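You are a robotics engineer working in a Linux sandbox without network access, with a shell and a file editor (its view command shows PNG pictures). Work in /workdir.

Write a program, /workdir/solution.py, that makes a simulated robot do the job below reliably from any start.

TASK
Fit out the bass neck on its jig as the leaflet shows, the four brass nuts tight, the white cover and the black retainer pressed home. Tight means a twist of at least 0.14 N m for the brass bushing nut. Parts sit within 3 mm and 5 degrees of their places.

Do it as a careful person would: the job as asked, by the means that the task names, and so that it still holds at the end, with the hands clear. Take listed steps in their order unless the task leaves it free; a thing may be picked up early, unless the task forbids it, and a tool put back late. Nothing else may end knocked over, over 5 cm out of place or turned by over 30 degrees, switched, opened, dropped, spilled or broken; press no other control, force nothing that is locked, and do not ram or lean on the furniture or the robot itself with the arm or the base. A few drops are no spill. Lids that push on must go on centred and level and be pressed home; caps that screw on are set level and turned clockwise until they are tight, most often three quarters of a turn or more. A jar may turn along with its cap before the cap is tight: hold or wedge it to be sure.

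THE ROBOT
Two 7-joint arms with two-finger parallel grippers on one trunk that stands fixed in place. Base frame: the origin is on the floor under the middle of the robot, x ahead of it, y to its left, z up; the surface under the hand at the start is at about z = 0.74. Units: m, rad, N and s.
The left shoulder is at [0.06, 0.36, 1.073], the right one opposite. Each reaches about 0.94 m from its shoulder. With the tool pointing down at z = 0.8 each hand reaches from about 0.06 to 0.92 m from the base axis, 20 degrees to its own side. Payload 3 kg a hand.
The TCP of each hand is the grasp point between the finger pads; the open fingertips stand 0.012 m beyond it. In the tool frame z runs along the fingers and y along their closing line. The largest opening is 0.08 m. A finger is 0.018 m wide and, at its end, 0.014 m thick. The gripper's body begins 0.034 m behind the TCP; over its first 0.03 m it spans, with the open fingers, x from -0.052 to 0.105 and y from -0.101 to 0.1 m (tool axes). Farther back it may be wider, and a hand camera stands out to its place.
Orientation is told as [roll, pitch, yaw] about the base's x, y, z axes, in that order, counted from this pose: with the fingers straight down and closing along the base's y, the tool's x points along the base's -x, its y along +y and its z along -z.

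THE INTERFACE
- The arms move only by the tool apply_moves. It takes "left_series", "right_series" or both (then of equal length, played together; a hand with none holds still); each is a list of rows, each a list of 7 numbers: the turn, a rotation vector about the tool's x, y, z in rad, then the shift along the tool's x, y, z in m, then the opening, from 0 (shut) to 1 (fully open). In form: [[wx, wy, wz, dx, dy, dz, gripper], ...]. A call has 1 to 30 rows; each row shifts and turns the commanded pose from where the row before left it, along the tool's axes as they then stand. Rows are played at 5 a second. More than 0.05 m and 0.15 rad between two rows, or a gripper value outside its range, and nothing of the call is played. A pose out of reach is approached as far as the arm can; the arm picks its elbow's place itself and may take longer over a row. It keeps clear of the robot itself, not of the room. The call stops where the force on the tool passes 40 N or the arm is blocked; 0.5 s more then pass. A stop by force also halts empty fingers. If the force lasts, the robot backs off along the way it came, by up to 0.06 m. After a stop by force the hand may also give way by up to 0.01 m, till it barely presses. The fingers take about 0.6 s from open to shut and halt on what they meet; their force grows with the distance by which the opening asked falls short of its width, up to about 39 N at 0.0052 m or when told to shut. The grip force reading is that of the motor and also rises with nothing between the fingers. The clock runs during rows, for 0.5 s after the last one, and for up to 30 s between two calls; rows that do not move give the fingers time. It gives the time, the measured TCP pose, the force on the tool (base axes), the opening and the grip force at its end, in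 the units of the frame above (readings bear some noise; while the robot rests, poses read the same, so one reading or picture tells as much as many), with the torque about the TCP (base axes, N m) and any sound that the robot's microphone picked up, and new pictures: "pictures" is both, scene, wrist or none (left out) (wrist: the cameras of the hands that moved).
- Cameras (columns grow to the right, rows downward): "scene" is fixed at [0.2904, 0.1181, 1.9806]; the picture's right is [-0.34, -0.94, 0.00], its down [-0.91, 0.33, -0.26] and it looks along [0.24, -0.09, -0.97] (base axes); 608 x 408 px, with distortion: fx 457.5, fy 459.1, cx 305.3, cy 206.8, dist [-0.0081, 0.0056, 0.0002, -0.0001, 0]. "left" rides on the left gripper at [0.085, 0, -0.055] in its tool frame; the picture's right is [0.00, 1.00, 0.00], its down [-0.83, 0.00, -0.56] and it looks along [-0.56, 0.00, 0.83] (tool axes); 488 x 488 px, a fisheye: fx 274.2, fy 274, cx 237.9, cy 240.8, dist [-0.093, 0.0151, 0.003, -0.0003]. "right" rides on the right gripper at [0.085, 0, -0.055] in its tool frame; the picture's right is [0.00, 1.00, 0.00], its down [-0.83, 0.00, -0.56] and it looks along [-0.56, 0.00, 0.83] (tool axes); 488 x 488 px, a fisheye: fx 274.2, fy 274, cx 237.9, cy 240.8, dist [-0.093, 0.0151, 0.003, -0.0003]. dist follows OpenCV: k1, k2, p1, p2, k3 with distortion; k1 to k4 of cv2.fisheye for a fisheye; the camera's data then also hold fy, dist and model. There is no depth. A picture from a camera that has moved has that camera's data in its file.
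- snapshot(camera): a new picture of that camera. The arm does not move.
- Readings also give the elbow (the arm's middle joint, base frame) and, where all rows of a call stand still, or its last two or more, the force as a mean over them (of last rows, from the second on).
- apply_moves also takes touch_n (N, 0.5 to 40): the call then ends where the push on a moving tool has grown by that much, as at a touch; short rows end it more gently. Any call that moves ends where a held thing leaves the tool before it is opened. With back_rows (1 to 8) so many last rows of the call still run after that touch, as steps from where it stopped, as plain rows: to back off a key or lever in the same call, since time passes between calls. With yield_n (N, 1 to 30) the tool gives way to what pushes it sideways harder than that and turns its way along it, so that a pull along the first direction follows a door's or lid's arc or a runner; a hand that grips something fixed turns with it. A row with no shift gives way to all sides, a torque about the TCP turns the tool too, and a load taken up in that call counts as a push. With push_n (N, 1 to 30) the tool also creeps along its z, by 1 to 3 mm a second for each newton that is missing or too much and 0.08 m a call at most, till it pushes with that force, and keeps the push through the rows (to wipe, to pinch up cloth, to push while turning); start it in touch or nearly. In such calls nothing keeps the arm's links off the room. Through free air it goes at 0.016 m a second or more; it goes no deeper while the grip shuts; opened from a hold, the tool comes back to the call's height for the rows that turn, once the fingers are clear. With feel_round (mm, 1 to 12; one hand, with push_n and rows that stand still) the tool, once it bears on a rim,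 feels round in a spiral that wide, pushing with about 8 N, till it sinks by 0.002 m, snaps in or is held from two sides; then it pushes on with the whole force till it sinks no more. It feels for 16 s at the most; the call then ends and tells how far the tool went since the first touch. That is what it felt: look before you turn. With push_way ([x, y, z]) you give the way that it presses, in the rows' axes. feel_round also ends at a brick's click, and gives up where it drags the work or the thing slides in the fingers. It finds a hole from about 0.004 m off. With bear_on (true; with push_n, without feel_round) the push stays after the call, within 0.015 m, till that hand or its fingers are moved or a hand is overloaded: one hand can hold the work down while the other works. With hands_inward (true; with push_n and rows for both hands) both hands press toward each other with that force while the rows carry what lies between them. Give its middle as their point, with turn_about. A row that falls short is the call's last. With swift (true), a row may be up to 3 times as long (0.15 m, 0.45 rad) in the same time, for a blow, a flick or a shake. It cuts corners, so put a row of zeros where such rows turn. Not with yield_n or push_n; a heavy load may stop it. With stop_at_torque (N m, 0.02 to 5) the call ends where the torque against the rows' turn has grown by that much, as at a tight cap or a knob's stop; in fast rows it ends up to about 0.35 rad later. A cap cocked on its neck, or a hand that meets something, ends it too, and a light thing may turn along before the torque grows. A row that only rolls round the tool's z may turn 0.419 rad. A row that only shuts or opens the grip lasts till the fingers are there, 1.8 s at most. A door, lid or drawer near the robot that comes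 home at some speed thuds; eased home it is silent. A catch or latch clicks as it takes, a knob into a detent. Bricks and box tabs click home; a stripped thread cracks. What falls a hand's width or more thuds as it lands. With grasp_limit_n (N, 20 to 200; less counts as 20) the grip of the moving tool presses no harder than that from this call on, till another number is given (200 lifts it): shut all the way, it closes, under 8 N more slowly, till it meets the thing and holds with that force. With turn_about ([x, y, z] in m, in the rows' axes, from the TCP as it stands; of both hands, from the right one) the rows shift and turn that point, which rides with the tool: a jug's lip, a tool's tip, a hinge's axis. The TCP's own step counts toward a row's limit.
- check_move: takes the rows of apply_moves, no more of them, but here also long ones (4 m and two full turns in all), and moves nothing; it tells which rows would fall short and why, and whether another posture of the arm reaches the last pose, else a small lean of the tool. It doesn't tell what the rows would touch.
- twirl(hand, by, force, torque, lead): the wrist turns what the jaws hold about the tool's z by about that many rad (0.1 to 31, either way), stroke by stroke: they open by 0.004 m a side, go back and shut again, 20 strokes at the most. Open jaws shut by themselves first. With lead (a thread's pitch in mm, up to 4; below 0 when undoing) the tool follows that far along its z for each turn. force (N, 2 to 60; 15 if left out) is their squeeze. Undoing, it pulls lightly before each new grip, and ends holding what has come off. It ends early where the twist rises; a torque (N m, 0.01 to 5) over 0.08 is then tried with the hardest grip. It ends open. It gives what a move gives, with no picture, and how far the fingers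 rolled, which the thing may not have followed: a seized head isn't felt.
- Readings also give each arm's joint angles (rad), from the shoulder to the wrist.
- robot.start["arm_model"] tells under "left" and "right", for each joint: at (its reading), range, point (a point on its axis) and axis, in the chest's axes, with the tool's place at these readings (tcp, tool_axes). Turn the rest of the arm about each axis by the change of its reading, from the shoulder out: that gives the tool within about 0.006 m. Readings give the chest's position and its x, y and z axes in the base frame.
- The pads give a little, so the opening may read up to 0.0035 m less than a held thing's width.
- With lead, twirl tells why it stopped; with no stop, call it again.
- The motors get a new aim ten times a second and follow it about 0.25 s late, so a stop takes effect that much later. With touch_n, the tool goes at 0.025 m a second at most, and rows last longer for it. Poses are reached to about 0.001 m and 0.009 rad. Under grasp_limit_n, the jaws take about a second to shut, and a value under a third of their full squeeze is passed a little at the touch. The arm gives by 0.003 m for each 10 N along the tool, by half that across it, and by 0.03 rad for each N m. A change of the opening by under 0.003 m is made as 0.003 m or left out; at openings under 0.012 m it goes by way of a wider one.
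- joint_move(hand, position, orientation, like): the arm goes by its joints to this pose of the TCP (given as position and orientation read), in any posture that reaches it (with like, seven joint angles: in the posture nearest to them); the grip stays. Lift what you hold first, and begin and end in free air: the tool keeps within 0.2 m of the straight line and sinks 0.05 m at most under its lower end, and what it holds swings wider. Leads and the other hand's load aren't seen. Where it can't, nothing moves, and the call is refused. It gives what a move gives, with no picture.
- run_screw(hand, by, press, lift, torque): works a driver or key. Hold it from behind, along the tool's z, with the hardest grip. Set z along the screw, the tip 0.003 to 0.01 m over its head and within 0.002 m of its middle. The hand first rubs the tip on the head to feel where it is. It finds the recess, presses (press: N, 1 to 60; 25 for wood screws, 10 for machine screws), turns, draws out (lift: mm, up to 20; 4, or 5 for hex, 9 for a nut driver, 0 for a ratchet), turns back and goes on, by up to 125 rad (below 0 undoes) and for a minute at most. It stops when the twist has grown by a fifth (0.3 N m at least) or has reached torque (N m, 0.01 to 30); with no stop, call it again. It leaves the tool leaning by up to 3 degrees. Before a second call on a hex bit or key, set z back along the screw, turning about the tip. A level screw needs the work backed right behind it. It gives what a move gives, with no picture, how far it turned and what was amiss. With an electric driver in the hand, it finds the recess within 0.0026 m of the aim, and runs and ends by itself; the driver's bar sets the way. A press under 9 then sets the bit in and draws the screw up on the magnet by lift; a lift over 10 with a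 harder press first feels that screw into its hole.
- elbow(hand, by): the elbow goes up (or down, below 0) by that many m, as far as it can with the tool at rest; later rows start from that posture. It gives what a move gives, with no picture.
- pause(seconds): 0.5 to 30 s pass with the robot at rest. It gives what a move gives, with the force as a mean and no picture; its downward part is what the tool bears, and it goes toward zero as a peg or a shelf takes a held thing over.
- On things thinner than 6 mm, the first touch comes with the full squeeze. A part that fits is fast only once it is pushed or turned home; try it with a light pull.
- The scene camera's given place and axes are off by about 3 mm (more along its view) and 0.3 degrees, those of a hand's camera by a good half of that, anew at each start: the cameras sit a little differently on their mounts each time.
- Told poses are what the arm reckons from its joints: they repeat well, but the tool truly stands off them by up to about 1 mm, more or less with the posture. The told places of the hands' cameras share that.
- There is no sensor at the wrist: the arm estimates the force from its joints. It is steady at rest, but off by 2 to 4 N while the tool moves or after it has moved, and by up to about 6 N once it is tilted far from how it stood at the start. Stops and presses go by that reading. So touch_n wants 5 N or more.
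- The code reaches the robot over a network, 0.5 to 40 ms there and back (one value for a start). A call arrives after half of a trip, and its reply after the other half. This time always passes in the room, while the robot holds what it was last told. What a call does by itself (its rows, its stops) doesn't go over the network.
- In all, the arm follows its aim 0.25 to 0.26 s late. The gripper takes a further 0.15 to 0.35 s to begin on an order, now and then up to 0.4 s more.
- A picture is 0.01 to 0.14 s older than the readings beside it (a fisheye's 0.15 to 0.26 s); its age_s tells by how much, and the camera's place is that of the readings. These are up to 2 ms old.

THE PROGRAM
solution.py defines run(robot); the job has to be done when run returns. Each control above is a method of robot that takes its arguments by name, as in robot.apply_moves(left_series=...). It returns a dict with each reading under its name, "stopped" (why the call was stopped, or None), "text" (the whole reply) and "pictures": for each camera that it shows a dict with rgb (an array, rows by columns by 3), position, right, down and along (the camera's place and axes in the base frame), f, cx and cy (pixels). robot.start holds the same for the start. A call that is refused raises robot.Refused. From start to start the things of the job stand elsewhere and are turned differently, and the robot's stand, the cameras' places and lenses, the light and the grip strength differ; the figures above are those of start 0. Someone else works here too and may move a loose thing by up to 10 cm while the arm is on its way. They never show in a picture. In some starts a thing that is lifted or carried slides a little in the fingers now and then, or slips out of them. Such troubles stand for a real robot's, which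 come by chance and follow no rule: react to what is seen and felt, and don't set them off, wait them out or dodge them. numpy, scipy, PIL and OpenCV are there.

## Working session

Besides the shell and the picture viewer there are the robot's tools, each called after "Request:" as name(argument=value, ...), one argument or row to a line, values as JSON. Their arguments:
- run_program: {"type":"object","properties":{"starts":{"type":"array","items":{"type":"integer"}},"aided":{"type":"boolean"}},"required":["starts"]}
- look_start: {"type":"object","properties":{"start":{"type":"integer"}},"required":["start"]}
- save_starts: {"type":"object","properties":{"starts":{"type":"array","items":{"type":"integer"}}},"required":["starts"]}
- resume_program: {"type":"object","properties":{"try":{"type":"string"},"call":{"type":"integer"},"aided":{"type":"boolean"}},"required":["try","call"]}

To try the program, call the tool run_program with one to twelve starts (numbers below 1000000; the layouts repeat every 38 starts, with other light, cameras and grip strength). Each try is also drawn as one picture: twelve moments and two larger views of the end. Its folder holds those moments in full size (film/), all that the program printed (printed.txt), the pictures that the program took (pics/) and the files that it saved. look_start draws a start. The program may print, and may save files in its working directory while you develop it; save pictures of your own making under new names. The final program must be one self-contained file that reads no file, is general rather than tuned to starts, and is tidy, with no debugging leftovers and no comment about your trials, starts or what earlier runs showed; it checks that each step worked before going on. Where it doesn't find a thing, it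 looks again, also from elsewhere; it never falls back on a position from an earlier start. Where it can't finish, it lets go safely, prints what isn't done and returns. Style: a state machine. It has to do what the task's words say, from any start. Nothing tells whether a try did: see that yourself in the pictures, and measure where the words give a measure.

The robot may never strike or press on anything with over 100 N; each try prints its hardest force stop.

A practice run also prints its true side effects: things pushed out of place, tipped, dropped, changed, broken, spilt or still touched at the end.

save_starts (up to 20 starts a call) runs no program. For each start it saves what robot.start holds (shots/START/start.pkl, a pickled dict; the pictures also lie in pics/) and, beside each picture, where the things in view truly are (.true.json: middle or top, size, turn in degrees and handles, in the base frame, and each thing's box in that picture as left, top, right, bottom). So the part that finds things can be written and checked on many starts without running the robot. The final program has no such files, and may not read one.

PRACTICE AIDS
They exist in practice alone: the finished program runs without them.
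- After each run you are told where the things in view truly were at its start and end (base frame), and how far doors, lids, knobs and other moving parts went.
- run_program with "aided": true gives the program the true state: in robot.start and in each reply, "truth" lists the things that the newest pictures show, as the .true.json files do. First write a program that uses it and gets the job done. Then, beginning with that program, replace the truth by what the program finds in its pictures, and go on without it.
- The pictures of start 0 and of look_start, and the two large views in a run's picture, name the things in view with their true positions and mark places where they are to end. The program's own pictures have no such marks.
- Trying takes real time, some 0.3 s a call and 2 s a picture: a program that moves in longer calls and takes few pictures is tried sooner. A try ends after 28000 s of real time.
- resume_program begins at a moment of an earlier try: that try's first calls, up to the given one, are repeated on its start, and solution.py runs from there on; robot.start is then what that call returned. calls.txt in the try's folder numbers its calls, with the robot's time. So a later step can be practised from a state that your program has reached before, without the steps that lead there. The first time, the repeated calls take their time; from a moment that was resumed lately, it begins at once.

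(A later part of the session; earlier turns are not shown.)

```bash
cd /workdir && cat src/d_hand.py src/g_planner.py
```

```text
# ---------------------------------------------------------------- the robot

class Trouble(Exception):
    """A step did not work out."""


class Rig:
    """The robot with its two hands and its newest readings."""

    def __init__(self, robot):
        self.robot, self.reading = robot, robot.start
        self.left, self.right = Hand(self, "left"), Hand(self, "right")
        self.hands = (self.right, self.left)

    def other(self, hand):
        return self.left if hand is self.right else self.right

    def play(self, series, pictures="none", **options):
        """Plays each hand's rows; tells whether they ran to their end."""
        length = max(len(rows) for rows in series.values())
        for first in range(0, length, 30):
            last = min(first + 30, length)
            parts = {hand.side + "_series": (rows + [[0.0] * 6 + rows[-1][6:]] * length)[first:last]
                     for hand, rows in series.items()}
            self.reading = self.robot.apply_moves(pictures=pictures if last == length else "none", **parts, **options)
            if self.reading["stopped"] or "out of reach" in self.reading["text"]:
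                for hand in series:
                    hand.aim = hand.pose
                return False
        return True

    def go(self, targets, speed=0.24, rest=0, **options):
        """Moves the hands to their targets together; tells whether they got there without a stop."""
        count = max(hand.rows_needed(hand.aim, target, speed) for hand, target in targets.items())
        series = {hand: hand.rows(hand.aim, target, count) + [hand.row()] * rest for hand, target in targets.items()}
        return self.play(series, **options) and all([hand.arrive(target) for hand, target in targets.items()])


class Hand:
    """One arm with its gripper and camera.

    aim is the pose that its motors are taken to aim at. mount is how its camera truly sits, bias how far the tool's
    reading is off from what the camera's place tells, and offset brings that place into accord with the other hand's.
    """

    def __init__(self, rig, side):
        self.rig, self.side, self.sign = rig, side, 1 if side == "left" else -1
        self.shoulder = np.array([0.06, 0.36 * self.sign, 1.073])
        self.parking = pose([0.38, 0.55 * self.sign, 1.05], pointing())
        self.mount, self.bias, self.offset, self.tint = np.eye(4), np.zeros(6), np.zeros(3), None
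        self.aim, self.opening, self.easy_posture = self.pose, self.width, list(self.read("joint angles"))

    def read(self, name):
        return self.rig.reading[f"{self.side}_{name}"]

    @property
    def pose(self):
        axes = Rotation.from_euler("xyz", self.read("orientation")).as_matrix() @ FINGERS_DOWN
        return nudged(pose(self.read("position"), axes), self.bias)

    @property
    def width(self):
        return self.read("width")

    @property
    def last_joint(self):
        return self.read("joint angles")[6]

    @property
    def is_parked(self):
        return gap(self.aim, self.parking)[0] < 20 * MM

    @property
    def is_wound_up(self):
        """Whether the upper arm has turned far from its usual posture, for which the camera was set right."""
        return abs(self.read("joint angles")[2]) > 1.4

    def bearing(self, tools):
        return np.arctan2(tools[..., 1, 3] - self.shoulder[1], tools[..., 0, 3] - self.shoulder[0])

    def wrist(self, tools):
        """How far the last joint stands from the middle of its range at these poses."""
        return wrap(yaw_of(tools[..., :3, :3] @ FINGERS_DOWN) - self.bearing(tools) + self.sign * math.pi / 4)

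    def spare_reach(self, tools):
        """How much farther the arm could stretch at these poses."""
        way = tools[..., :3, 2]
        arm = tools[..., :3, 3] - 0.21 * way - self.shoulder
        return 0.719 - np.hypot((arm * way).sum(-1), np.linalg.norm(np.cross(arm, way), axis=-1) - 0.088)

    def strain(self, tools):
        """How awkward these poses are for the arm; infinite where it cannot take them."""
        lean, bearing, spare = np.arccos(np.clip(-tools[..., 2, 2], -1, 1)), self.bearing(tools), self.spare_reach(tools)
        sideways = tools[..., 1, 2] * np.cos(bearing) - tools[..., 0, 2] * np.sin(bearing)
        wrist = np.abs(self.wrist(tools)) + 0.8 * np.abs(sideways)
        cost = 1.5 * lean + 0.05 * wrist + np.maximum(wrist - 2, 0) + np.maximum(1 - spare / (30 * MM), 0)
        return np.where((lean < 1.1) & (wrist < 2.65) & (spare > 6 * MM), cost, np.inf)

    def drawn_in(self, tool, by):
        """The pose, moved level toward the shoulder."""
        return shifted(tool, by * unit((self.shoulder - tool[:3, 3]) * [1, 1, 0]))

    def swing(self, start, end):
        """The turn from one pose to the other: about the vertical, the way that the wrist allows, and the rest."""
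        yaw = self.wrist(end) - self.wrist(start) + self.bearing(end) - self.bearing(start)
        return yaw, turn_vector(start[:3, :3].T @ turn(-UP * yaw) @ end[:3, :3])

    def rows_needed(self, start, end, speed):
        yaw, rest = self.swing(start, end)
        return max(1, math.ceil(gap(start, end)[0] * 5 / speed), math.ceil((abs(yaw) + np.linalg.norm(rest)) / 0.145))

    def between(self, start, end, count):
        """The poses that cut the way from start to end into so many steps."""
        yaw, rest = self.swing(start, end)
        return [pose(start[:3, 3] + share * (end - start)[:3, 3], turn(UP * yaw * share) @ start[:3, :3] @ turn(rest * share))
                for share in np.linspace(0, 1, count + 1)]

    def row(self, roll=0.0, ahead=0.0):
        return [0.0, 0.0, float(roll), 0.0, 0.0, float(ahead), float(np.clip(self.opening / 0.08, 0, 1))]

    def rows(self, start, end, count):
        steps = [inverse(a) @ b for a, b in itertools.pairwise(self.between(start, end, count))]
        return [turn_vector(step).tolist() + step[:3, 3].tolist() + self.row()[6:] for step in steps]

    def arrive(self, target):
        """Takes in where the tool has come to rest; tells whether that is at the target."""
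        far, turned = gap(self.pose, target)
        near = far < 8 * MM and turned < 0.08
        self.aim = nudged(target, 0.4 * step_between(target, self.pose)) if near else self.pose
        return near

    def go(self, target, speed=0.24, **options):
        return self.rig.go({self: target}, speed, **options)

    def follow(self, stations, speed=0.24, rest=0, **options):
        """Moves through several poses in one go, with a short halt at each corner."""
        rows = []
        for start, end in itertools.pairwise([self.aim] + stations):
            rows += [self.row()] * bool(rows) + self.rows(start, end, self.rows_needed(start, end, speed))
        return self.rig.play({self: rows + [self.row()] * rest}, **options) and self.arrive(stations[-1])

    def land(self, target, tolerance):
        """Comes to the target, anew if need be, till the tool stands within the tolerance sideways."""
        arrived = self.go(target, 0.08, rest=1)
        for _ in range(5):
            miss = step_between(target, self.pose)
            if not arrived or np.linalg.norm(miss[:2]) < tolerance and np.linalg.norm(miss[3:]) < 0.012:
                break
            arrived = self.follow([shifted(target, np.array([1.5, 1.5, 3]) * MM), target], rest=1)
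        return arrived

    def ease_to(self, target, force=7):
        """Moves gently till the tool is at the target or bears on something; tells how far short it is held up."""
        way = unit((target - self.pose)[:3, 3])
        for _ in range(3):
            before = self.pose
            free = self.go(target, 0.025, touch_n=force)
            short, gone = (target - self.pose)[:3, 3] @ way, gap(self.pose, before)[0]
            if short < 0.6 * MM or not free and min(short, gone) < 2.5 * MM:
                break
        return 0.0 if free else short

    def push_down(self, force, rows, **options):
        """Plays the rows while pressing straight down with that force."""
        self.rig.play({self: rows}, push_n=force, push_way=(-self.pose[2, :3]).tolist(), **options)
        self.aim = self.pose

    def roll(self, angle, step, ahead=0.0, **options):
        """Turns the last joint (clockwise seen from the wrist) in rows of that step; tells whether nothing stopped it."""
        count = max(1, math.ceil(abs(angle) / step))
        done = self.rig.play({self: [self.row(angle / count, ahead / count)] * count}, **options)
        self.aim = self.pose
        return done

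    def unwind(self):
        """Takes the arm by its joints to the parking place, in a posture like the one it began with."""
        with contextlib.suppress(self.rig.robot.Refused):
            self.rig.reading = self.rig.robot.joint_move(hand=self.side, position=self.parking[:3, 3].tolist(),
                                                         orientation=[0.0, 0.0, 0.0], like=self.easy_posture)
        self.aim = self.pose

    def set_opening(self, width, **options):
        self.opening = width
        return self.rig.play({self: [self.row()]}, **options)

    def look(self):
        """A picture of the hand's camera, whose told place also shows how far the tool's reading is off."""
        self.rig.play({self: [self.row()]}, pictures="wrist")
        shot = self.rig.reading["pictures"][self.side]
        self.tint = table_tint(shot["rgb"]) if self.tint is None else self.tint
        picture = Picture(shot, self.width, self.mount, self.offset, self.tint)
        change = step_between(self.pose, picture.tool)
        self.bias, self.aim = self.bias + change, nudged(self.aim, change)
        return picture


def camera_on(spot, distance, yaw=0.0, pitch=0.0):
    """The tool's pose at which its camera looks straight at the spot."""
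    axes = pointing(yaw, pitch)
    return pose(spot - axes @ (CAMERA_SEAT[:3, 3] + distance * CAMERA_SEAT[:3, 2]), axes)


# ---------------------------------------------------------------- ways to hold a part

NECKS = Kind("neck", NECK, 1, [UP], 360, None, None)

# A pinch: the spot between the pads and their closing directions (degrees) in the part's frame, the width there, how
# far the fingertips may reach past the spot (mm), a penalty, and whether the part can be put in its seat that way.
Pinch = collections.namedtuple("Pinch", "spot yaws width depths penalty fitting")
ALL_ROUND, ACROSS, ALONG = range(0, 360, 15), (90, 270), (0, 180)
PINCHES = {
    NECKS: [Pinch((x, 0, -2), ACROSS, 48, (4,), abs(x + 300) / 20, True) for x in (-300, -275, -325)],
    HEADS: [Pinch((0, 0, 26), ALL_ROUND, 13.7, (9, 5), 0, True), Pinch((0, 0, 8), ACROSS, 26, (6, 2), 1, False)]
    + [Pinch((0, y, 7), ALONG, 23.6, (4.5, 2), 1, False) for y in (-9, 9)],
    WASHERS: [Pinch((0, 0, 0.75), ALL_ROUND, 22.6, (3.75,), 0, True), Pinch((0, 0, 0.75), ALL_ROUND, 22.6, (0.75,), 2.5, True)],
    NUTS: [Pinch((0, 0, 4), range(0, 360, 60), 19, (2.5, 1.5, 0.5), 0, True),
           Pinch((0, 0, 4), range(15, 360, 30), 21.2, (2.5, 0.5), 0.8, True),
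           Pinch((0, 0, 4), range(30, 360, 60), 21.9, (4, 2.5), 0.8, True)],
    BONES: [Pinch((x, 0, 8.5), ACROSS, 5, (2.2, 1), abs(x) / 15, True) for x in (0, -10, 10)]
    + [Pinch((0, 0, 9.6), ACROSS, 5, (0.9,), 1, True), Pinch((0, 0, 5.6), ALONG, 40, (4, 1.7, 0.5), 0.5, False)],
    RETAINERS: [Pinch((0, 0, 17), ALL_ROUND, 18.8, (4.5, 2.2), 0, True), Pinch((0, 0, 11.6), ALL_ROUND, 9, (2,), 0.3, False),
                Pinch((0, 0, 5), ALL_ROUND, 4.9, (2.5,), 0.8, False)],
    COVERS: [Pinch((-10, 0, 8.25), ACROSS, 21.6, (3.2, 1.55), 0, True),
             Pinch((0.15, 0, 8.25), ALONG, 40.1, (4, 1.55), 0.3, False)],
}

# How a part is seated: how far above its final place it is let go (mm), at how many spots it is tried straight down,
# how widely it is then felt into place (mm), and with what force.
Seating = collections.namedtuple("Seating", "release probes feel force")
SEATING = {NECKS: Seating(0, 1, 0, 0), HEADS: Seating(0, 1, 3, 8), WASHERS: Seating(3.5, 1, 2, 6), NUTS: Seating(6.3, 3, 0, 0),
           BONES: Seating(0, 1, 2, 8), RETAINERS: Seating(0, 17, 0, 0), COVERS: Seating(2, 1, 2, 12)}

# How far a part may lean (rad) when it is set down, and still right itself.
SWAY = {HEADS: 0.34, WASHERS: 1.1, NUTS: 0.7, BONES: 0.22, RETAINERS: 0, COVERS: 0}

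# A grip: the tool's pose in the part's frame, the width, a penalty, and whether it serves for seating.
Grip = collections.namedtuple("Grip", "tool width penalty fitting")


def opening_for(width):
    return width + 6 * MM if width < 45 * MM else 70 * MM


@functools.cache
def grips_of(kind):
    """Every grip in which only the pads meet the part."""
    grips = []
    for pinch in PINCHES[kind]:
        spot, width = np.array(pinch.spot) * MM, pinch.width * MM
        for yaw, pitch in itertools.product(pinch.yaws, range(0, 360, 5)):
            axes = pointing(math.radians(yaw - 90), math.radians(pitch))
            points = (kind.shape.points - spot) @ axes / MM
            wide = np.abs(points[:, 1]) > pinch.width / 2 + 0.7
            for depth, side in itertools.product(pinch.depths, (0, -6, 6)):
                x, z = np.abs(points[:, 0] + side), points[:, 2] + 12 - depth
                if not (wide & (x < 10) & (z < 12.3) | (x < 21) & (z < -31)).any():
                    penalty = pinch.penalty + 0.15 * (pinch.depths[0] - depth) + 0.05 * abs(side)
                    grips.append(Grip(pose(spot - axes @ [side, 0, 12 - depth] * MM, axes), width, penalty, pinch.fitting))
    return grips


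# ---------------------------------------------------------------- room for the hands

def skin(boxes, spacing):
    """Points over the faces of the boxes."""
    found = []
    for low, high in boxes:
        grid = np.stack(np.meshgrid(*(np.linspace(a, b, math.ceil((b - a) / spacing) + 1) for a, b in zip(low, high))), -1)
        found.append(grid[((grid == low) | (grid == high)).any(-1)])
    return np.vstack(found)


def swept_fingers(width, opening):
    """The boxes that the fingers pass through from one width to the other."""
    both = np.array([finger_boxes(width), finger_boxes(opening)])
    return np.stack([both[:, :, 0].min(0), both[:, :, 1].max(0)], 1)


BODY_SKIN, NO_LOAD = skin(BODY_BOXES, 12 * MM), np.zeros((0, 3))


class Room:
    """Tells where the hand fits among the things of a terrain."""

    def __init__(self, terrain):
        self.terrain = terrain
        self.grown = functools.cache(lambda margin: terrain.grown(margin * MM))

    def headroom(self, margin, tools, points):
        """How far the lowest of the tool's points stays above things widened by the margin (mm), at each of the poses."""
        placed = points @ tools[:, :3, :3].transpose(0, 2, 1) + tools[:, None, :3, 3]
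        return (placed[..., 2] - self.grown(margin).at(placed)).min(1)

    def crowding(self, tools, width):
        """How close the hand comes to things when it grips that width at these poses; infinite where it would hit them."""
        boxes, cost = swept_fingers(width, opening_for(width)), np.full(len(tools), np.inf)
        fingers, free = skin(boxes, 4 * MM), np.arange(len(tools))
        for margin, points, least in ((1, skin(boxes, 1), -0.2), (4, skin(BODY_BOXES, 1), 3), (1, fingers, -0.2), (4, BODY_SKIN, 3)):
            free = free[self.headroom(margin, tools[free], points) > least * MM]
        opened = skin(finger_boxes(opening_for(width)), 4 * MM)
        cost[free] = sum(toll * (self.headroom(margin, tools[free], points) < least * MM)
                         for margin, points, least, toll in ((2, opened, -0.2, 1), (4, opened, -0.2, 0.5), (9, BODY_SKIN, 6, 1)))
        return cost

    def in_free_air(self, tools, opening, load=NO_LOAD):
        """By how much the hand and its load have more than enough height at these poses."""
        points = np.vstack([skin(finger_boxes(opening), 9 * MM), BODY_SKIN, load])
        return self.headroom(9, np.array(tools), points) - 12 * MM

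    def route(self, hand, target, load):
        """Stations that take the hand over everything to the target: up, across and down."""
        routes = []
        for pull in (0, 0.06, 0.12, 0.2):
            corners = [hand.aim] + [hand.drawn_in(end, pull) for end in (hand.aim, target) if pull] + [target]
            way = np.array([one for a, b in itertools.pairwise(corners) for one in hand.between(a, b, hand.rows_needed(a, b, 0.07))])
            spare = self.in_free_air(way, max(hand.opening, hand.width), load)
            height = max(way[spare < 0, 2, 3] - spare[spare < 0], default=0)
            way[:, 2, 3] = np.maximum(way[:, 2, 3], height)
            stations = [shifted(corner, UP * max(height - corner[2, 3], 0)) for corner in corners] + [target]
            legs = [gap(a, b) for a, b in itertools.pairwise([hand.aim] + stations)]
            length = sum(far for far, _ in legs) + (hand.spare_reach(way).min() < 3 * MM)
            routes.append((length, [station for station, leg in zip(stations, legs) if max(leg) > 0.5 * MM] or [target]))
            if length < gap(hand.aim, target)[0] + 0.15:
                break
        return min(routes, key=lambda route: route[0])[1]

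    def viewpoints(self, hand, spot, distance, count):
        """The cost and the poses of so many clear views of the spot from different sides."""
        ranges, yaws, pitches = (1, 1.35, 1.7), np.radians(range(0, 360, 30)), (-0.2, 0.1, 0.35)
        choices = list(itertools.product(ranges, yaws, pitches))
        tools = np.array([camera_on(spot, distance * far, yaw, pitch) for far, yaw, pitch in choices])
        eyes = (tools @ CAMERA_SEAT)[:, :3, 3]
        around = spot + np.array([[0, 0, 0], [1, 1, 0], [1, -1, 0], [-1, 1, 0], [-1, -1, 0]]) * 8 * MM
        around[:, 2] = np.maximum(around[:, 2], self.terrain.at(around))
        hidden = np.array([self.terrain.hides(around, eye).mean() for eye in eyes])
        turning = np.abs(hand.wrist(tools) - hand.wrist(hand.aim))
        cost = hand.strain(tools) + 5 * hidden + 0.1 * turning + [2 * (far - 1) - 1.5 * pitch for far, _, pitch in choices]
        cost[self.in_free_air(tools, 0.08) < 0] = np.inf
        total, chosen = 0, []
        for _ in range(count):
            best = cost.argmin()
            total += cost[best]
            chosen.append(tools[best])
            cost += 20 * np.maximum(unit(eyes - spot) @ unit(eyes[best] - spot) - 0.75, 0)
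        return total, chosen


# ---------------------------------------------------------------- choosing hands and grips

Hold = collections.namedtuple("Hold", "cost hand grip place")

# The poses at which the right and the left hand meet, tip to tip, to pass a part on.
MEETING = {"right": pose([0.4, 0, 0.97], pointing(math.pi / 2, -math.pi / 2)),
           "left": pose([0.4, 0, 0.97], turn([-math.pi / 2, 0, 0]) @ pointing())}


def distrust(tools, shunned):
    """A cost for each of the poses that is turned much like one of those that are shunned."""
    return sum(1.5 * ((tools[..., :3, :3] * tool[:3, :3]).sum((-1, -2)) > 2.85) for tool in shunned)


def holds(hand, grips, places, room, shunned=()):
    """The grips in which the hand can have the part at one of the places, each with the best of them; the best first."""
    found = []
    for width in sorted({grip.width for grip in grips}):
        alike = [grip for grip in grips if grip.width == width]
        tools = np.array(places)[None] @ np.array([grip.tool for grip in alike])[:, None]
        cost = hand.strain(tools) + 0.4 * (hand.side == "left") + distrust(tools, shunned)
        possible = np.isfinite(cost) & (cost <= np.sort(cost, 1)[:, min(7, len(places) - 1), None])
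        cost[~possible] = np.inf
        cost[possible] += room.crowding(tools[possible], width)
        found += [Hold(row.min() + grip.penalty, hand, grip, places[row.argmin()])
                  for grip, row in zip(alike, cost) if np.isfinite(row.min())]
    return sorted(found, key=lambda hold: hold.cost)


def best_carry(picks, goals, room, seating):
    """Of the picks, the one whose grip also serves best at one of the goals: (cost, pick, put), or None."""
    picks, best = [pick for pick in picks if pick.grip.fitting or not seating], None
    for first in range(0, len(picks), 60):
        if best and picks[first].cost > best[0]:
            break
        for hand in {pick.hand: None for pick in picks[first:first + 60]}:
            batch = {id(pick.grip): pick for pick in picks[first:first + 60] if pick.hand is hand}
            for put in holds(hand, [pick.grip for pick in batch.values()], goals, room):
                pick = batch[id(put.grip)]
                cost = pick.cost + put.cost - put.grip.penalty
                best = (cost, pick, put) if not best or cost < best[0] else best
    return best


def fingers_clash(a, b, margin):
    """Whether two hands come within the margin (mm) of each other when they hold a part in these grips."""
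    points = apply(inverse(a.tool) @ b.tool, skin([*swept_fingers(b.width, opening_for(b.width)), BODY_BOXES[0]], 3 * MM))
    boxes = [*swept_fingers(a.width, opening_for(a.width)), *BODY_BOXES]
    return any(((points > low - margin * MM) & (points < high + margin * MM)).all(1).any() for low, high in boxes)


def best_handover(picks, puts):
    """The pick and the put with the other hand whose grips lie best for passing the part on: (cost, pick, put), or None."""
    pairs = []
    for giver, taker in (("right", "left"), ("left", "right")):
        givers, takers = ([hold for hold in group if hold.hand.side == side][:1500] for group, side in ((picks, giver), (puts, taker)))
        if givers and takers:
            facing = (inverse(MEETING[giver]) @ MEETING[taker])[:3, :3]
            wanted = np.array([(hold.grip.tool[:3, :3] @ facing).ravel() for hold in givers])
            off = np.arccos(np.clip((wanted @ np.array([hold.grip.tool[:3, :3].ravel() for hold in takers]).T - 1) / 2, -1, 1))
            cost = np.add.outer([hold.cost for hold in givers], [hold.cost for hold in takers]) + np.where(off < 0.85, off, np.inf)
            for i, j in zip(*np.unravel_index(np.argsort(cost, None)[:300], cost.shape)):
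                pairs += [(cost[i, j], givers[i], takers[j])] if np.isfinite(cost[i, j]) else []
    pairs.sort(key=lambda pair: pair[0])
    found = (next(((cost + toll, a, b) for cost, a, b in pairs if not fingers_clash(a.grip, b.grip, margin)), None)
             for margin, toll in ((1.5, 0), (0.3, 1)))
    return min(filter(None, found), key=lambda pair: pair[0], default=None)
```

```bash
cd /workdir && cat src/h_bench.py src/b_models.py
```

```text
# ---------------------------------------------------------------- what is known of the bench

FASTENED = (NUTS, RETAINERS, COVERS)


class Part:
    """A thing of the kit and where it is."""

    def __init__(self, kind, place):
        self.kind, self.place = kind, place

    @property
    def middle(self):
        return middle_of(self.kind, self.place)


class Seat:
    """Where a part is to be put (mm): on the jig for machine heads and the neck, on the neck for the rest."""

    def __init__(self, kind, x, y, z, yaw=0.0):
        self.kind, self.local = kind, pose(np.array([x, y, z]) * MM, yaw=yaw)
        self.part, self.fastened = None, False


def likenesses(kind):
    """The poses in a part's own frame that it may take just as well in its seat."""
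    turns = [pose(yaw=yaw) for yaw in np.radians(range(0, 360, 15 if kind.period < 180 else kind.period))]
    flip = pose(2 * kind.shape.middle, turn([math.pi, 0, 0]))
    return turns + [one @ flip for one in turns if kind in (WASHERS, NUTS)]


def on_table(kind, spot, axes):
    """The pose with these axes in which such a part touches the table, its middle over the spot."""
    return pose([*(spot[:2] - (axes @ kind.shape.middle)[:2]), TABLE - (kind.shape.corners @ axes[2]).min()], axes)


class Bench:
    """The fixed things, the loose parts and the seats. failures holds the spots at which steps went wrong."""

    def __init__(self, jig, leaflet):
        self.jig, self.leaflet, self.board, self.corner, self.neck = jig, leaflet, None, None, None
        self.loose, self.last_seen, self.failures, self.passed_over = [], {}, [], []
        self.seats = [Seat(HEADS, x, y, (POCKET_FLOOR - PLATE_TOP) / MM, math.copysign(math.pi / 2, y)) for x, y in POSTS]
        self.seats += [Seat(NECKS, 0, 0, (HEAD_TOP - PLATE_TOP) / MM)]
        self.seats += [Seat(kind, x, y, z) for kind, z in ((WASHERS, 0.5), (NUTS, 2)) for x, y in POSTS]
        self.seats += [Seat(BONES, SLOT_X, 0, SLOT_FLOOR, math.pi / 2), Seat(RETAINERS, 0, 0, -8), Seat(COVERS, COVER_X, 0, -6.7)]

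    def place_of(self, seat):
        return (self.jig if seat.kind in (HEADS, NECKS) else self.neck.place) @ seat.local

    def goals(self, seat):
        """The poses at which a part may be let go at its seat."""
        place = shifted(self.place_of(seat), UP * SEATING[seat.kind].release * MM)
        return [place @ likeness for likeness in likenesses(seat.kind)]

    def open_seats(self, kind):
        return [seat for seat in self.seats if seat.kind is kind and not seat.part]

    def lying(self, kind):
        return [part for part in self.loose if part.kind is kind]

    def missing(self):
        """How many parts of each kind are neither seated nor known to lie about."""
        counts = {kind: len(self.open_seats(kind)) - len(self.lying(kind)) for kind in KINDS}
        return {kind: count for kind, count in counts.items() if count > 0}

    def sits_in(self, part, seat):
        """Whether the part lies as it should in the seat; a nut, or a part still to be pressed, may stand higher."""
        higher = {NUTS: 8.5, RETAINERS: 4.5, COVERS: 4.5}.get(part.kind, 2) * MM
        for likeness in likenesses(part.kind):
            off = inverse(self.place_of(seat) @ likeness) @ part.place
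            height = (part.middle - middle_of(part.kind, self.place_of(seat)))[2]
            if np.linalg.norm(off[:2, 3]) < 2.5 * MM and height < higher and tilt_of(off) < 0.14 and abs(yaw_of(off)) < 0.14:
                return True
        return False

    def enter(self, part):
        """Books a part that was seen, as seated or as loose."""
        seat = next((seat for seat in self.open_seats(part.kind) if self.sits_in(part, seat)), None)
        if seat:
            seat.part = part
        else:
            self.loose.append(part)

    def strike_off(self, part):
        """Forgets a loose part, all but the place where it was."""
        self.loose.remove(part)
        self.last_seen[part.kind] = part.place

    def shift_board(self, place):
        """Books a new place for the board and for the parts on it."""
        for part in self.loose:
            if (np.abs(apply(inverse(self.board), part.middle)) <= BOARD.corners.max(0))[:2].all():
                part.place = place @ inverse(self.board) @ part.place
        self.board = place

    def note_failure(self, spot):
        """A loose part at which three steps have failed may be a false sighting: the search passes over it for a while."""
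        self.failures.append(spot)
        for part in list(self.loose):
            if sum(np.linalg.norm((part.middle - one)[:2]) < 8 * MM for one in self.failures) > 2:
                self.loose.remove(part)
                self.passed_over.append(part)

    def is_done(self, kind):
        return all(seat.part and (seat.fastened or kind not in FASTENED) for seat in self.seats if seat.kind is kind)

    def terrain(self, without=None, foreseen=False):
        """The map of all that is known, but for one part; if foreseen, with the machine heads and the neck on the jig."""
        terrain = Terrain()
        things = [(JIG_BASE, self.jig, WOOD), (PLATE_RIBS, self.jig, PAINT), (CRADLE, self.jig, CLUTTER), (LEAFLET, self.leaflet, CLUTTER)]
        things += [(BOARD, self.board, WOOD)] * (self.board is not None)
        if foreseen:
            things += [(seat.kind.shape, self.place_of(seat), CLUTTER) for seat in self.seats if seat.kind in (HEADS, NECKS)]
        elif self.neck and self.neck is not without:
            things += [(NECK, self.neck.place, CLUTTER if self.open_seats(NECKS) else (LACQUER, FRETS, FRETS))]
        for part in self.loose + [seat.part for seat in self.seats if seat.part]:
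            if part is not without and part is not self.neck and not (foreseen and part.kind is HEADS):
                things += [(part.kind.shape, part.place, CLUTTER)]
        for thing in things:
            terrain.add(*thing)
        return terrain

    def bears(self, spot):
        """Whether the spot lies well within the table's edges."""
        return (spot[:2] > self.corner + 30 * MM).all()

    def around(self, spot, radius):
        """The plan of the table round the spot."""
        return Plan(np.maximum(spot[:2] - radius, self.corner + 8 * MM), np.maximum(spot[:2], self.corner) + radius, 1.5 * MM)

    def free_spots(self, part):
        """Some roomy spots on the table in front of the jig that will stay free."""
        now, later = self.terrain(part).height, self.terrain(part, foreseen=True).height
        spots = Plan(self.corner + 40 * MM, self.jig[:2, 3] + [0.1, 0.4], 15 * MM).flat.reshape(-1, 2)
        cost = np.linalg.norm(spots - [0.45, self.jig[1, 3] - 0.05], axis=1)
        for free, enough in ((np.maximum(now, later) < TABLE + MM, 55), (later < TABLE + 38 * MM, 115)):
            room = cv2.distanceTransform(free.astype(np.uint8), cv2.DIST_L2, 5)[Terrain.cells(spots)]
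            cost += np.maximum(1 - room / enough, 0) * 2
        chosen = []
        for _ in range(3):
            chosen.append(spots[cost.argmin()])
            cost[np.linalg.norm(spots - chosen[-1], axis=1) < 50 * MM] = np.inf
        return chosen

    def resting_places(self, part, up=UP, lean=0.0):
        """Poses in which the part could be set down on a free spot with that direction of its own up, or leaning from it."""
        widest = 60 if part.kind is COVERS and up is UP else 180
        yaws = yaw_of(self.jig) + np.radians(range(-widest, widest + 1, 30))
        leans = [turn(lean * way) for way in np.array([(1, 0, 0), (-1, 0, 0), (0, 1, 0), (0, -1, 0)])[:4 if lean else 1]]
        return [on_table(part.kind, spot, turn(UP * yaw) @ leant @ turn_onto(up, UP))
                for spot, yaw, leant in itertools.product(self.free_spots(part), yaws, leans)]


# ---------------------------------------------------------------- plans for one part

# How a part gets on: the pick, the put (with the other hand if it is passed on), and the seat or None for a free spot.
Move = collections.namedtuple("Move", "cost part pick put seat")
# How a part is dragged out of a tight place: by which hand, from which pose of its shut fingers on the part, how far.
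Drag = collections.namedtuple("Drag", "cost part hand tool shift")


class Planner:
    """Finds the hands and grips by which parts get to their seats, if need be by way of the table or the other hand."""

    def __init__(self, hands, bench, failed=()):
        self.hands, self.bench, self.failed = hands, bench, failed

    def shunned(self, part):
        return [tool for tool in self.failed if np.linalg.norm(tool[:3, 3] - part.middle) < 40 * MM]

    def picks(self, part, room):
        """The holds in which the part can be picked up. The neck is for the left hand, so that the arms need not cross."""
        hands = [hand for hand in self.hands if hand.side == "left" or part.kind is not NECKS]
        found = [hold for hand in hands for hold in holds(hand, grips_of(part.kind), [part.place], room, self.shunned(part))]
        return sorted(found, key=lambda hold: hold.cost)

    def to_seat(self, parts, seat):
        """The best move that takes one of the parts straight to the seat, or None."""
        moves = []
        for part in parts:
            room = Room(self.bench.terrain(part))
            found = best_carry(self.picks(part, room), self.bench.goals(seat), room, True)
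            moves += [Move(found[0], part, *found[1:], seat)] if found else []
            if found and found[0] < 0.9:
                break
        return min(moves, key=lambda move: move.cost, default=None)

    def aside(self, part, picks, room):
        """The best move that stands the part up on a free spot, or None."""
        moves = []
        for share in (0, 0.5, 1) if SWAY[part.kind] else (0,):
            found = best_carry(picks, self.bench.resting_places(part, lean=share * SWAY[part.kind]), room, False)
            moves += [Move(found[0] + 0.4 * share, part, *found[1:], None)] if found else []
        return min(moves, key=lambda move: move.cost, default=None)

    def whole_cost(self, move, room, seat):
        """What it takes to get the part to the seat if this move comes first."""
        cost = move.cost + 1.5 * (move.put.hand is not move.pick.hand)
        if move.seat:
            return cost
        kind, place = move.part.kind, move.put.place
        stood = Part(kind, on_table(kind, middle_of(kind, place), turn_onto(place[:3, 2], UP) @ place[:3, :3]))
        onward = best_carry(self.picks(stood, room), self.bench.goals(seat), room, True)
        return cost + 0.8 + (onward[0] if onward else 10)

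    def as_it_lies(self, part, picks, room):
        """The best move that lays the part on a free spot, shifted or turned but on the same side as now, or None."""
        up = max(part.kind.rests, key=lambda up: up @ part.place[2, :3])
        places = [place for place in self.bench.resting_places(part, up) if (np.array(gap(place, part.place)) > (0.06, 0.7)).any()]
        found = best_carry(picks, places, room, False)
        return found and Move(found[0], part, *found[1:], None)

    def passed_on(self, part, picks, room, seat):
        """The best move by which one hand passes the part to the other for the seat or a free spot, or None."""
        grips = [grip for grip in grips_of(part.kind) if grip.fitting]
        for goals, goal in ((self.bench.goals(seat), seat), (self.bench.resting_places(part), None)):
            found = best_handover(picks, sorted((put for hand in self.hands for put in holds(hand, grips, goals, room)),
                                                key=lambda put: put.cost))
            if found:
                return Move(found[0], part, *found[1:], goal)
        return None

    def presses(self, part, room):
        """The poses at which the shut fingers can press on the part, and their costs. Level fingertips hold it best."""
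        top = np.r_[part.middle[:2], apply(part.place, part.kind.shape.points)[:, 2].max()]
        choices = np.array(list(itertools.product(np.radians(range(0, 360, 15)), np.arange(-4, 5) * 0.22, (0, -6, 6))))
        tools = np.array([pose(top, yaw=yaw) @ pose([side * MM, 0, 0], pointing(0, pitch)) @ pose([9 * MM * np.sign(pitch), 0, -12 * MM])
                          for yaw, pitch, side in choices])
        costs = (choices[:, 1] != 0) + 0.05 * np.abs(choices[:, 2]) + distrust(tools, self.shunned(part))
        possible = np.isfinite(room.crowding(tools, 0))
        return tools[possible], costs[possible]

    def dragged(self, part, room):
        """The best way to drag the part along the bench to where it can be gripped, or None. Narrow parts go lengthwise."""
        (tools, tolls), drags = self.presses(part, room), []
        sunk_now = max(sunk(part.kind, part.place, room.terrain), 0)
        for angle in yaw_of(self.bench.jig) + np.radians(range(0, 360, 15)) if len(tools) else ():
            way = np.array([math.cos(angle), math.sin(angle), 0])
            costs, tipping = np.zeros((2, len(tools))), abs(way @ part.place[:3, 1]) * (part.kind in (COVERS, BONES))
            for step in range(21):
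                shift = step * 8 * MM * way
                place, moved = shifted(part.place, shift), pose(shift) @ tools
                costs = np.maximum(costs, [hand.strain(moved) + tolls for hand in self.hands])
                open_to = np.isfinite(costs).any(0)
                costs[:, open_to] += np.where(np.isfinite(room.crowding(moved[open_to], 0)), 0, np.inf)
                blocked = sunk(part.kind, place, room.terrain) > sunk_now + MM or not self.bench.bears(part.middle + shift)
                if blocked or np.isinf(costs.min()):
                    break
                picks = self.picks(Part(part.kind, place), room) if step in (3, 6, 10, 15, 20) else []
                if picks:
                    hand, tool = np.unravel_index(costs.argmin(), costs.shape)
                    cost = costs.min() + picks[0].cost + tipping + 0.06 * step
                    drags.append(Drag(cost, part, self.hands[hand], tools[tool], shift))
                    if picks[0].cost < 1:
                        break
        return min(drags, key=lambda drag: drag.cost, default=None)

    def next_move(self, parts, seat):
        """The move that best brings one of the parts nearer to the seat, or None."""
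        direct = self.to_seat(parts, seat)
        if direct and direct.cost < 3:
            return direct
        for part in [direct.part] if direct else parts:
            room = Room(self.bench.terrain(part))
            picks = self.picks(part, room)
            moves = filter(None, (direct, self.aside(part, picks, room), self.passed_on(part, picks, room, seat)))
            move = min(moves, key=lambda move: self.whole_cost(move, room, seat), default=None)
            move = move or self.as_it_lies(part, picks, room) or self.dragged(part, room)
            if move:
                return move
        return None

    def clearing_move(self):
        """A move for a part that would be hard to get at once the machine heads and the neck are on the jig, or None."""
        for part in self.bench.loose:
            if abs(apply(inverse(self.bench.jig), part.middle)[1]) < 0.16:
                room, future = Room(self.bench.terrain(part)), Room(self.bench.terrain(part, foreseen=True))
                points = apply(part.place, part.kind.shape.points)
                overhung = future.grown(4).at(points) > np.maximum(room.grown(4).at(points), points[:, 2])
                later = [] if overhung.any() else self.picks(part, future)
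                if later and later[0].cost < 1.5:
                    continue
                picks = self.picks(part, room)
                if not later or picks and later[0].cost > picks[0].cost + 1:
                    move = self.aside(part, picks, room) or self.as_it_lies(part, picks, room)
                    move = move or not later and self.dragged(part, room)
                    if move:
                        return move
        return None


# ---------------------------------------------------------------- the kit

TABLE = 0.740
PLATE_TOP = TABLE + 35.5 * MM
POCKET_FLOOR = TABLE + 30 * MM
HEAD_TOP = TABLE + 58.7 * MM
BOARD_TOP = TABLE + 8 * MM
POSTS = [(32.5, 24), (32.5, -24), (-32.5, 24), (-32.5, -24)]

# Jig and neck: the origin lies between the four posts, on the top face; x points to the headstock's tip.
PLATE = Shape([(box(115, 90), -5.5, 0)], [(box(28.6, 25.6, x, y), -5.5, 0) for x, y in POSTS], cell=0.3, spacing=3)
PLATE_RIBS = Shape([(box(115, 90), -18, -5.5)] + [(box(115, width, 0, y), -5.5, 0) for y, width in ((0, 22), (41, 8), (-41, 8))]
                   + [(box(length, 90, x), -5.5, 0) for x, length in ((0, 36), (52.2, 10.6), (-52.2, 10.6))], cell=2, spacing=50)
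HEADSTOCK = mirrored([(76, 0.1), (78.4, 4.5), (80, 11), (80, 19.4), (77.3, 27.7), (71.3, 35.5), (63.7, 40), (53, 42.2),
                      (-50, 42.5), (-57.6, 42.1), (-65.2, 40), (-72.8, 36.2), (-80.3, 31.5), (-87.9, 25.8),
                      (-94, 22.1), (-101.6, 20.8), (-106.9, 20.6)])
SLOT_X, SLOT_FLOOR, COVER_X = -115.1, 6.9, -76.9
HEAD = Shape([(HEADSTOCK, -14, 0), (box(4.7, 40.4, SLOT_X + 5.3), 0, 10.7),
              (mirrored([(-107.5, 20.2), (-200, 21.9)]), 2, SLOT_FLOOR), (mirrored([(SLOT_X - 3, 20.3), (-200, 21.9)]), 2, 10.7)],
             [(disc(14.8, x, y), -14, 0) for x, y in POSTS] + [(disc(5.7, sides=12), -8, 0), (disc(7.4, COVER_X, sides=12), -0.5, 0)]
             + [(disc(3.7, COVER_X + x, sides=8), -8, 0) for x in (-11.1, 11.1)], cell=0.3, spacing=2)
NECK = Shape([(HEADSTOCK, -14, 0), (mirrored([(-107.5, 20.2), (-150, 21)]), -14, 10.7),
              (mirrored([(-150, 21), (-667, 30.5)]), -14, 12)], cell=1, spacing=6)
JIG_BASE = Shape([(box(700, 120, -272.5), -35.5, -18)], cell=2, spacing=50)
CRADLE = Shape([(box(32, 86, -590), -18, 30)], cell=2, spacing=50)

# The parts board: the origin lies in the middle of its top face. The leaflet's lies at the right end of its foot.
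BOARD = Shape([(box(219.7, 169.6), -8, 0), (box(30, 30, -70, 52), 0, 11.5), (box(36, 11, 0, 52), 0, 8)]
              + [(box(4.5, 24, x, 52), 0, 5) for x in (65.5, 75.5)] + [(box(9, 29, x, -55), 0, 8) for x in (-78, -26, 26, 78)],
              cell=0.5, spacing=4)
LEAFLET = Shape([(box(440, 200 - 0.4 * z, -215, 100 + 0.2 * z), 0, z + 10) for z in range(0, 290, 10)], cell=10, spacing=500)

# Loose parts: the origin lies on the main axis, at the bottom.
MACHINE_HEAD = Shape([(box(20, 22), 0, 1.2), (box(23.6, 26), 1.2, 14.1), (disc(13.7), 14.1, 36), (disc(8.9), 36, 53.4),
                      (box(22, 4.2, 22.5), 9.6, 11.6), (mirrored([(57.8, 10.4), (52, 13.8), (46.1, 14.3), (33.5, 5.1)]), 10, 11.6)],
                     creases=False)
WASHER = Shape([(disc(22.6, sides=36), 0, 1.5)], [(disc(14.7), 0, 1.5)])
NUT = Shape([(disc(19 / math.cos(math.pi / 6), sides=6), 0, 8)], [(disc(14), 0, 8)], spacing=1.2)
BONE = Shape([(box(40, 5), 0, 11.2)], spacing=1.2)
COVER = Shape([(mirrored([(20.2, 2.6), (18.7, 4.5), (2.3, 9.05), (-17.8, 10.8), (-19.9, 8.7)]), 6.7, 9.8)]
              + [(disc(3.2, x, sides=8), 0, 6.7) for x in (-11, 11)], spacing=1.2)
RETAINER = Shape([(disc(4.9, sides=16), 0, 8.6), (disc(9), 8.6, 14.6), (disc(18.8, sides=32), 14.6, 19.5)], spacing=1.2)
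```

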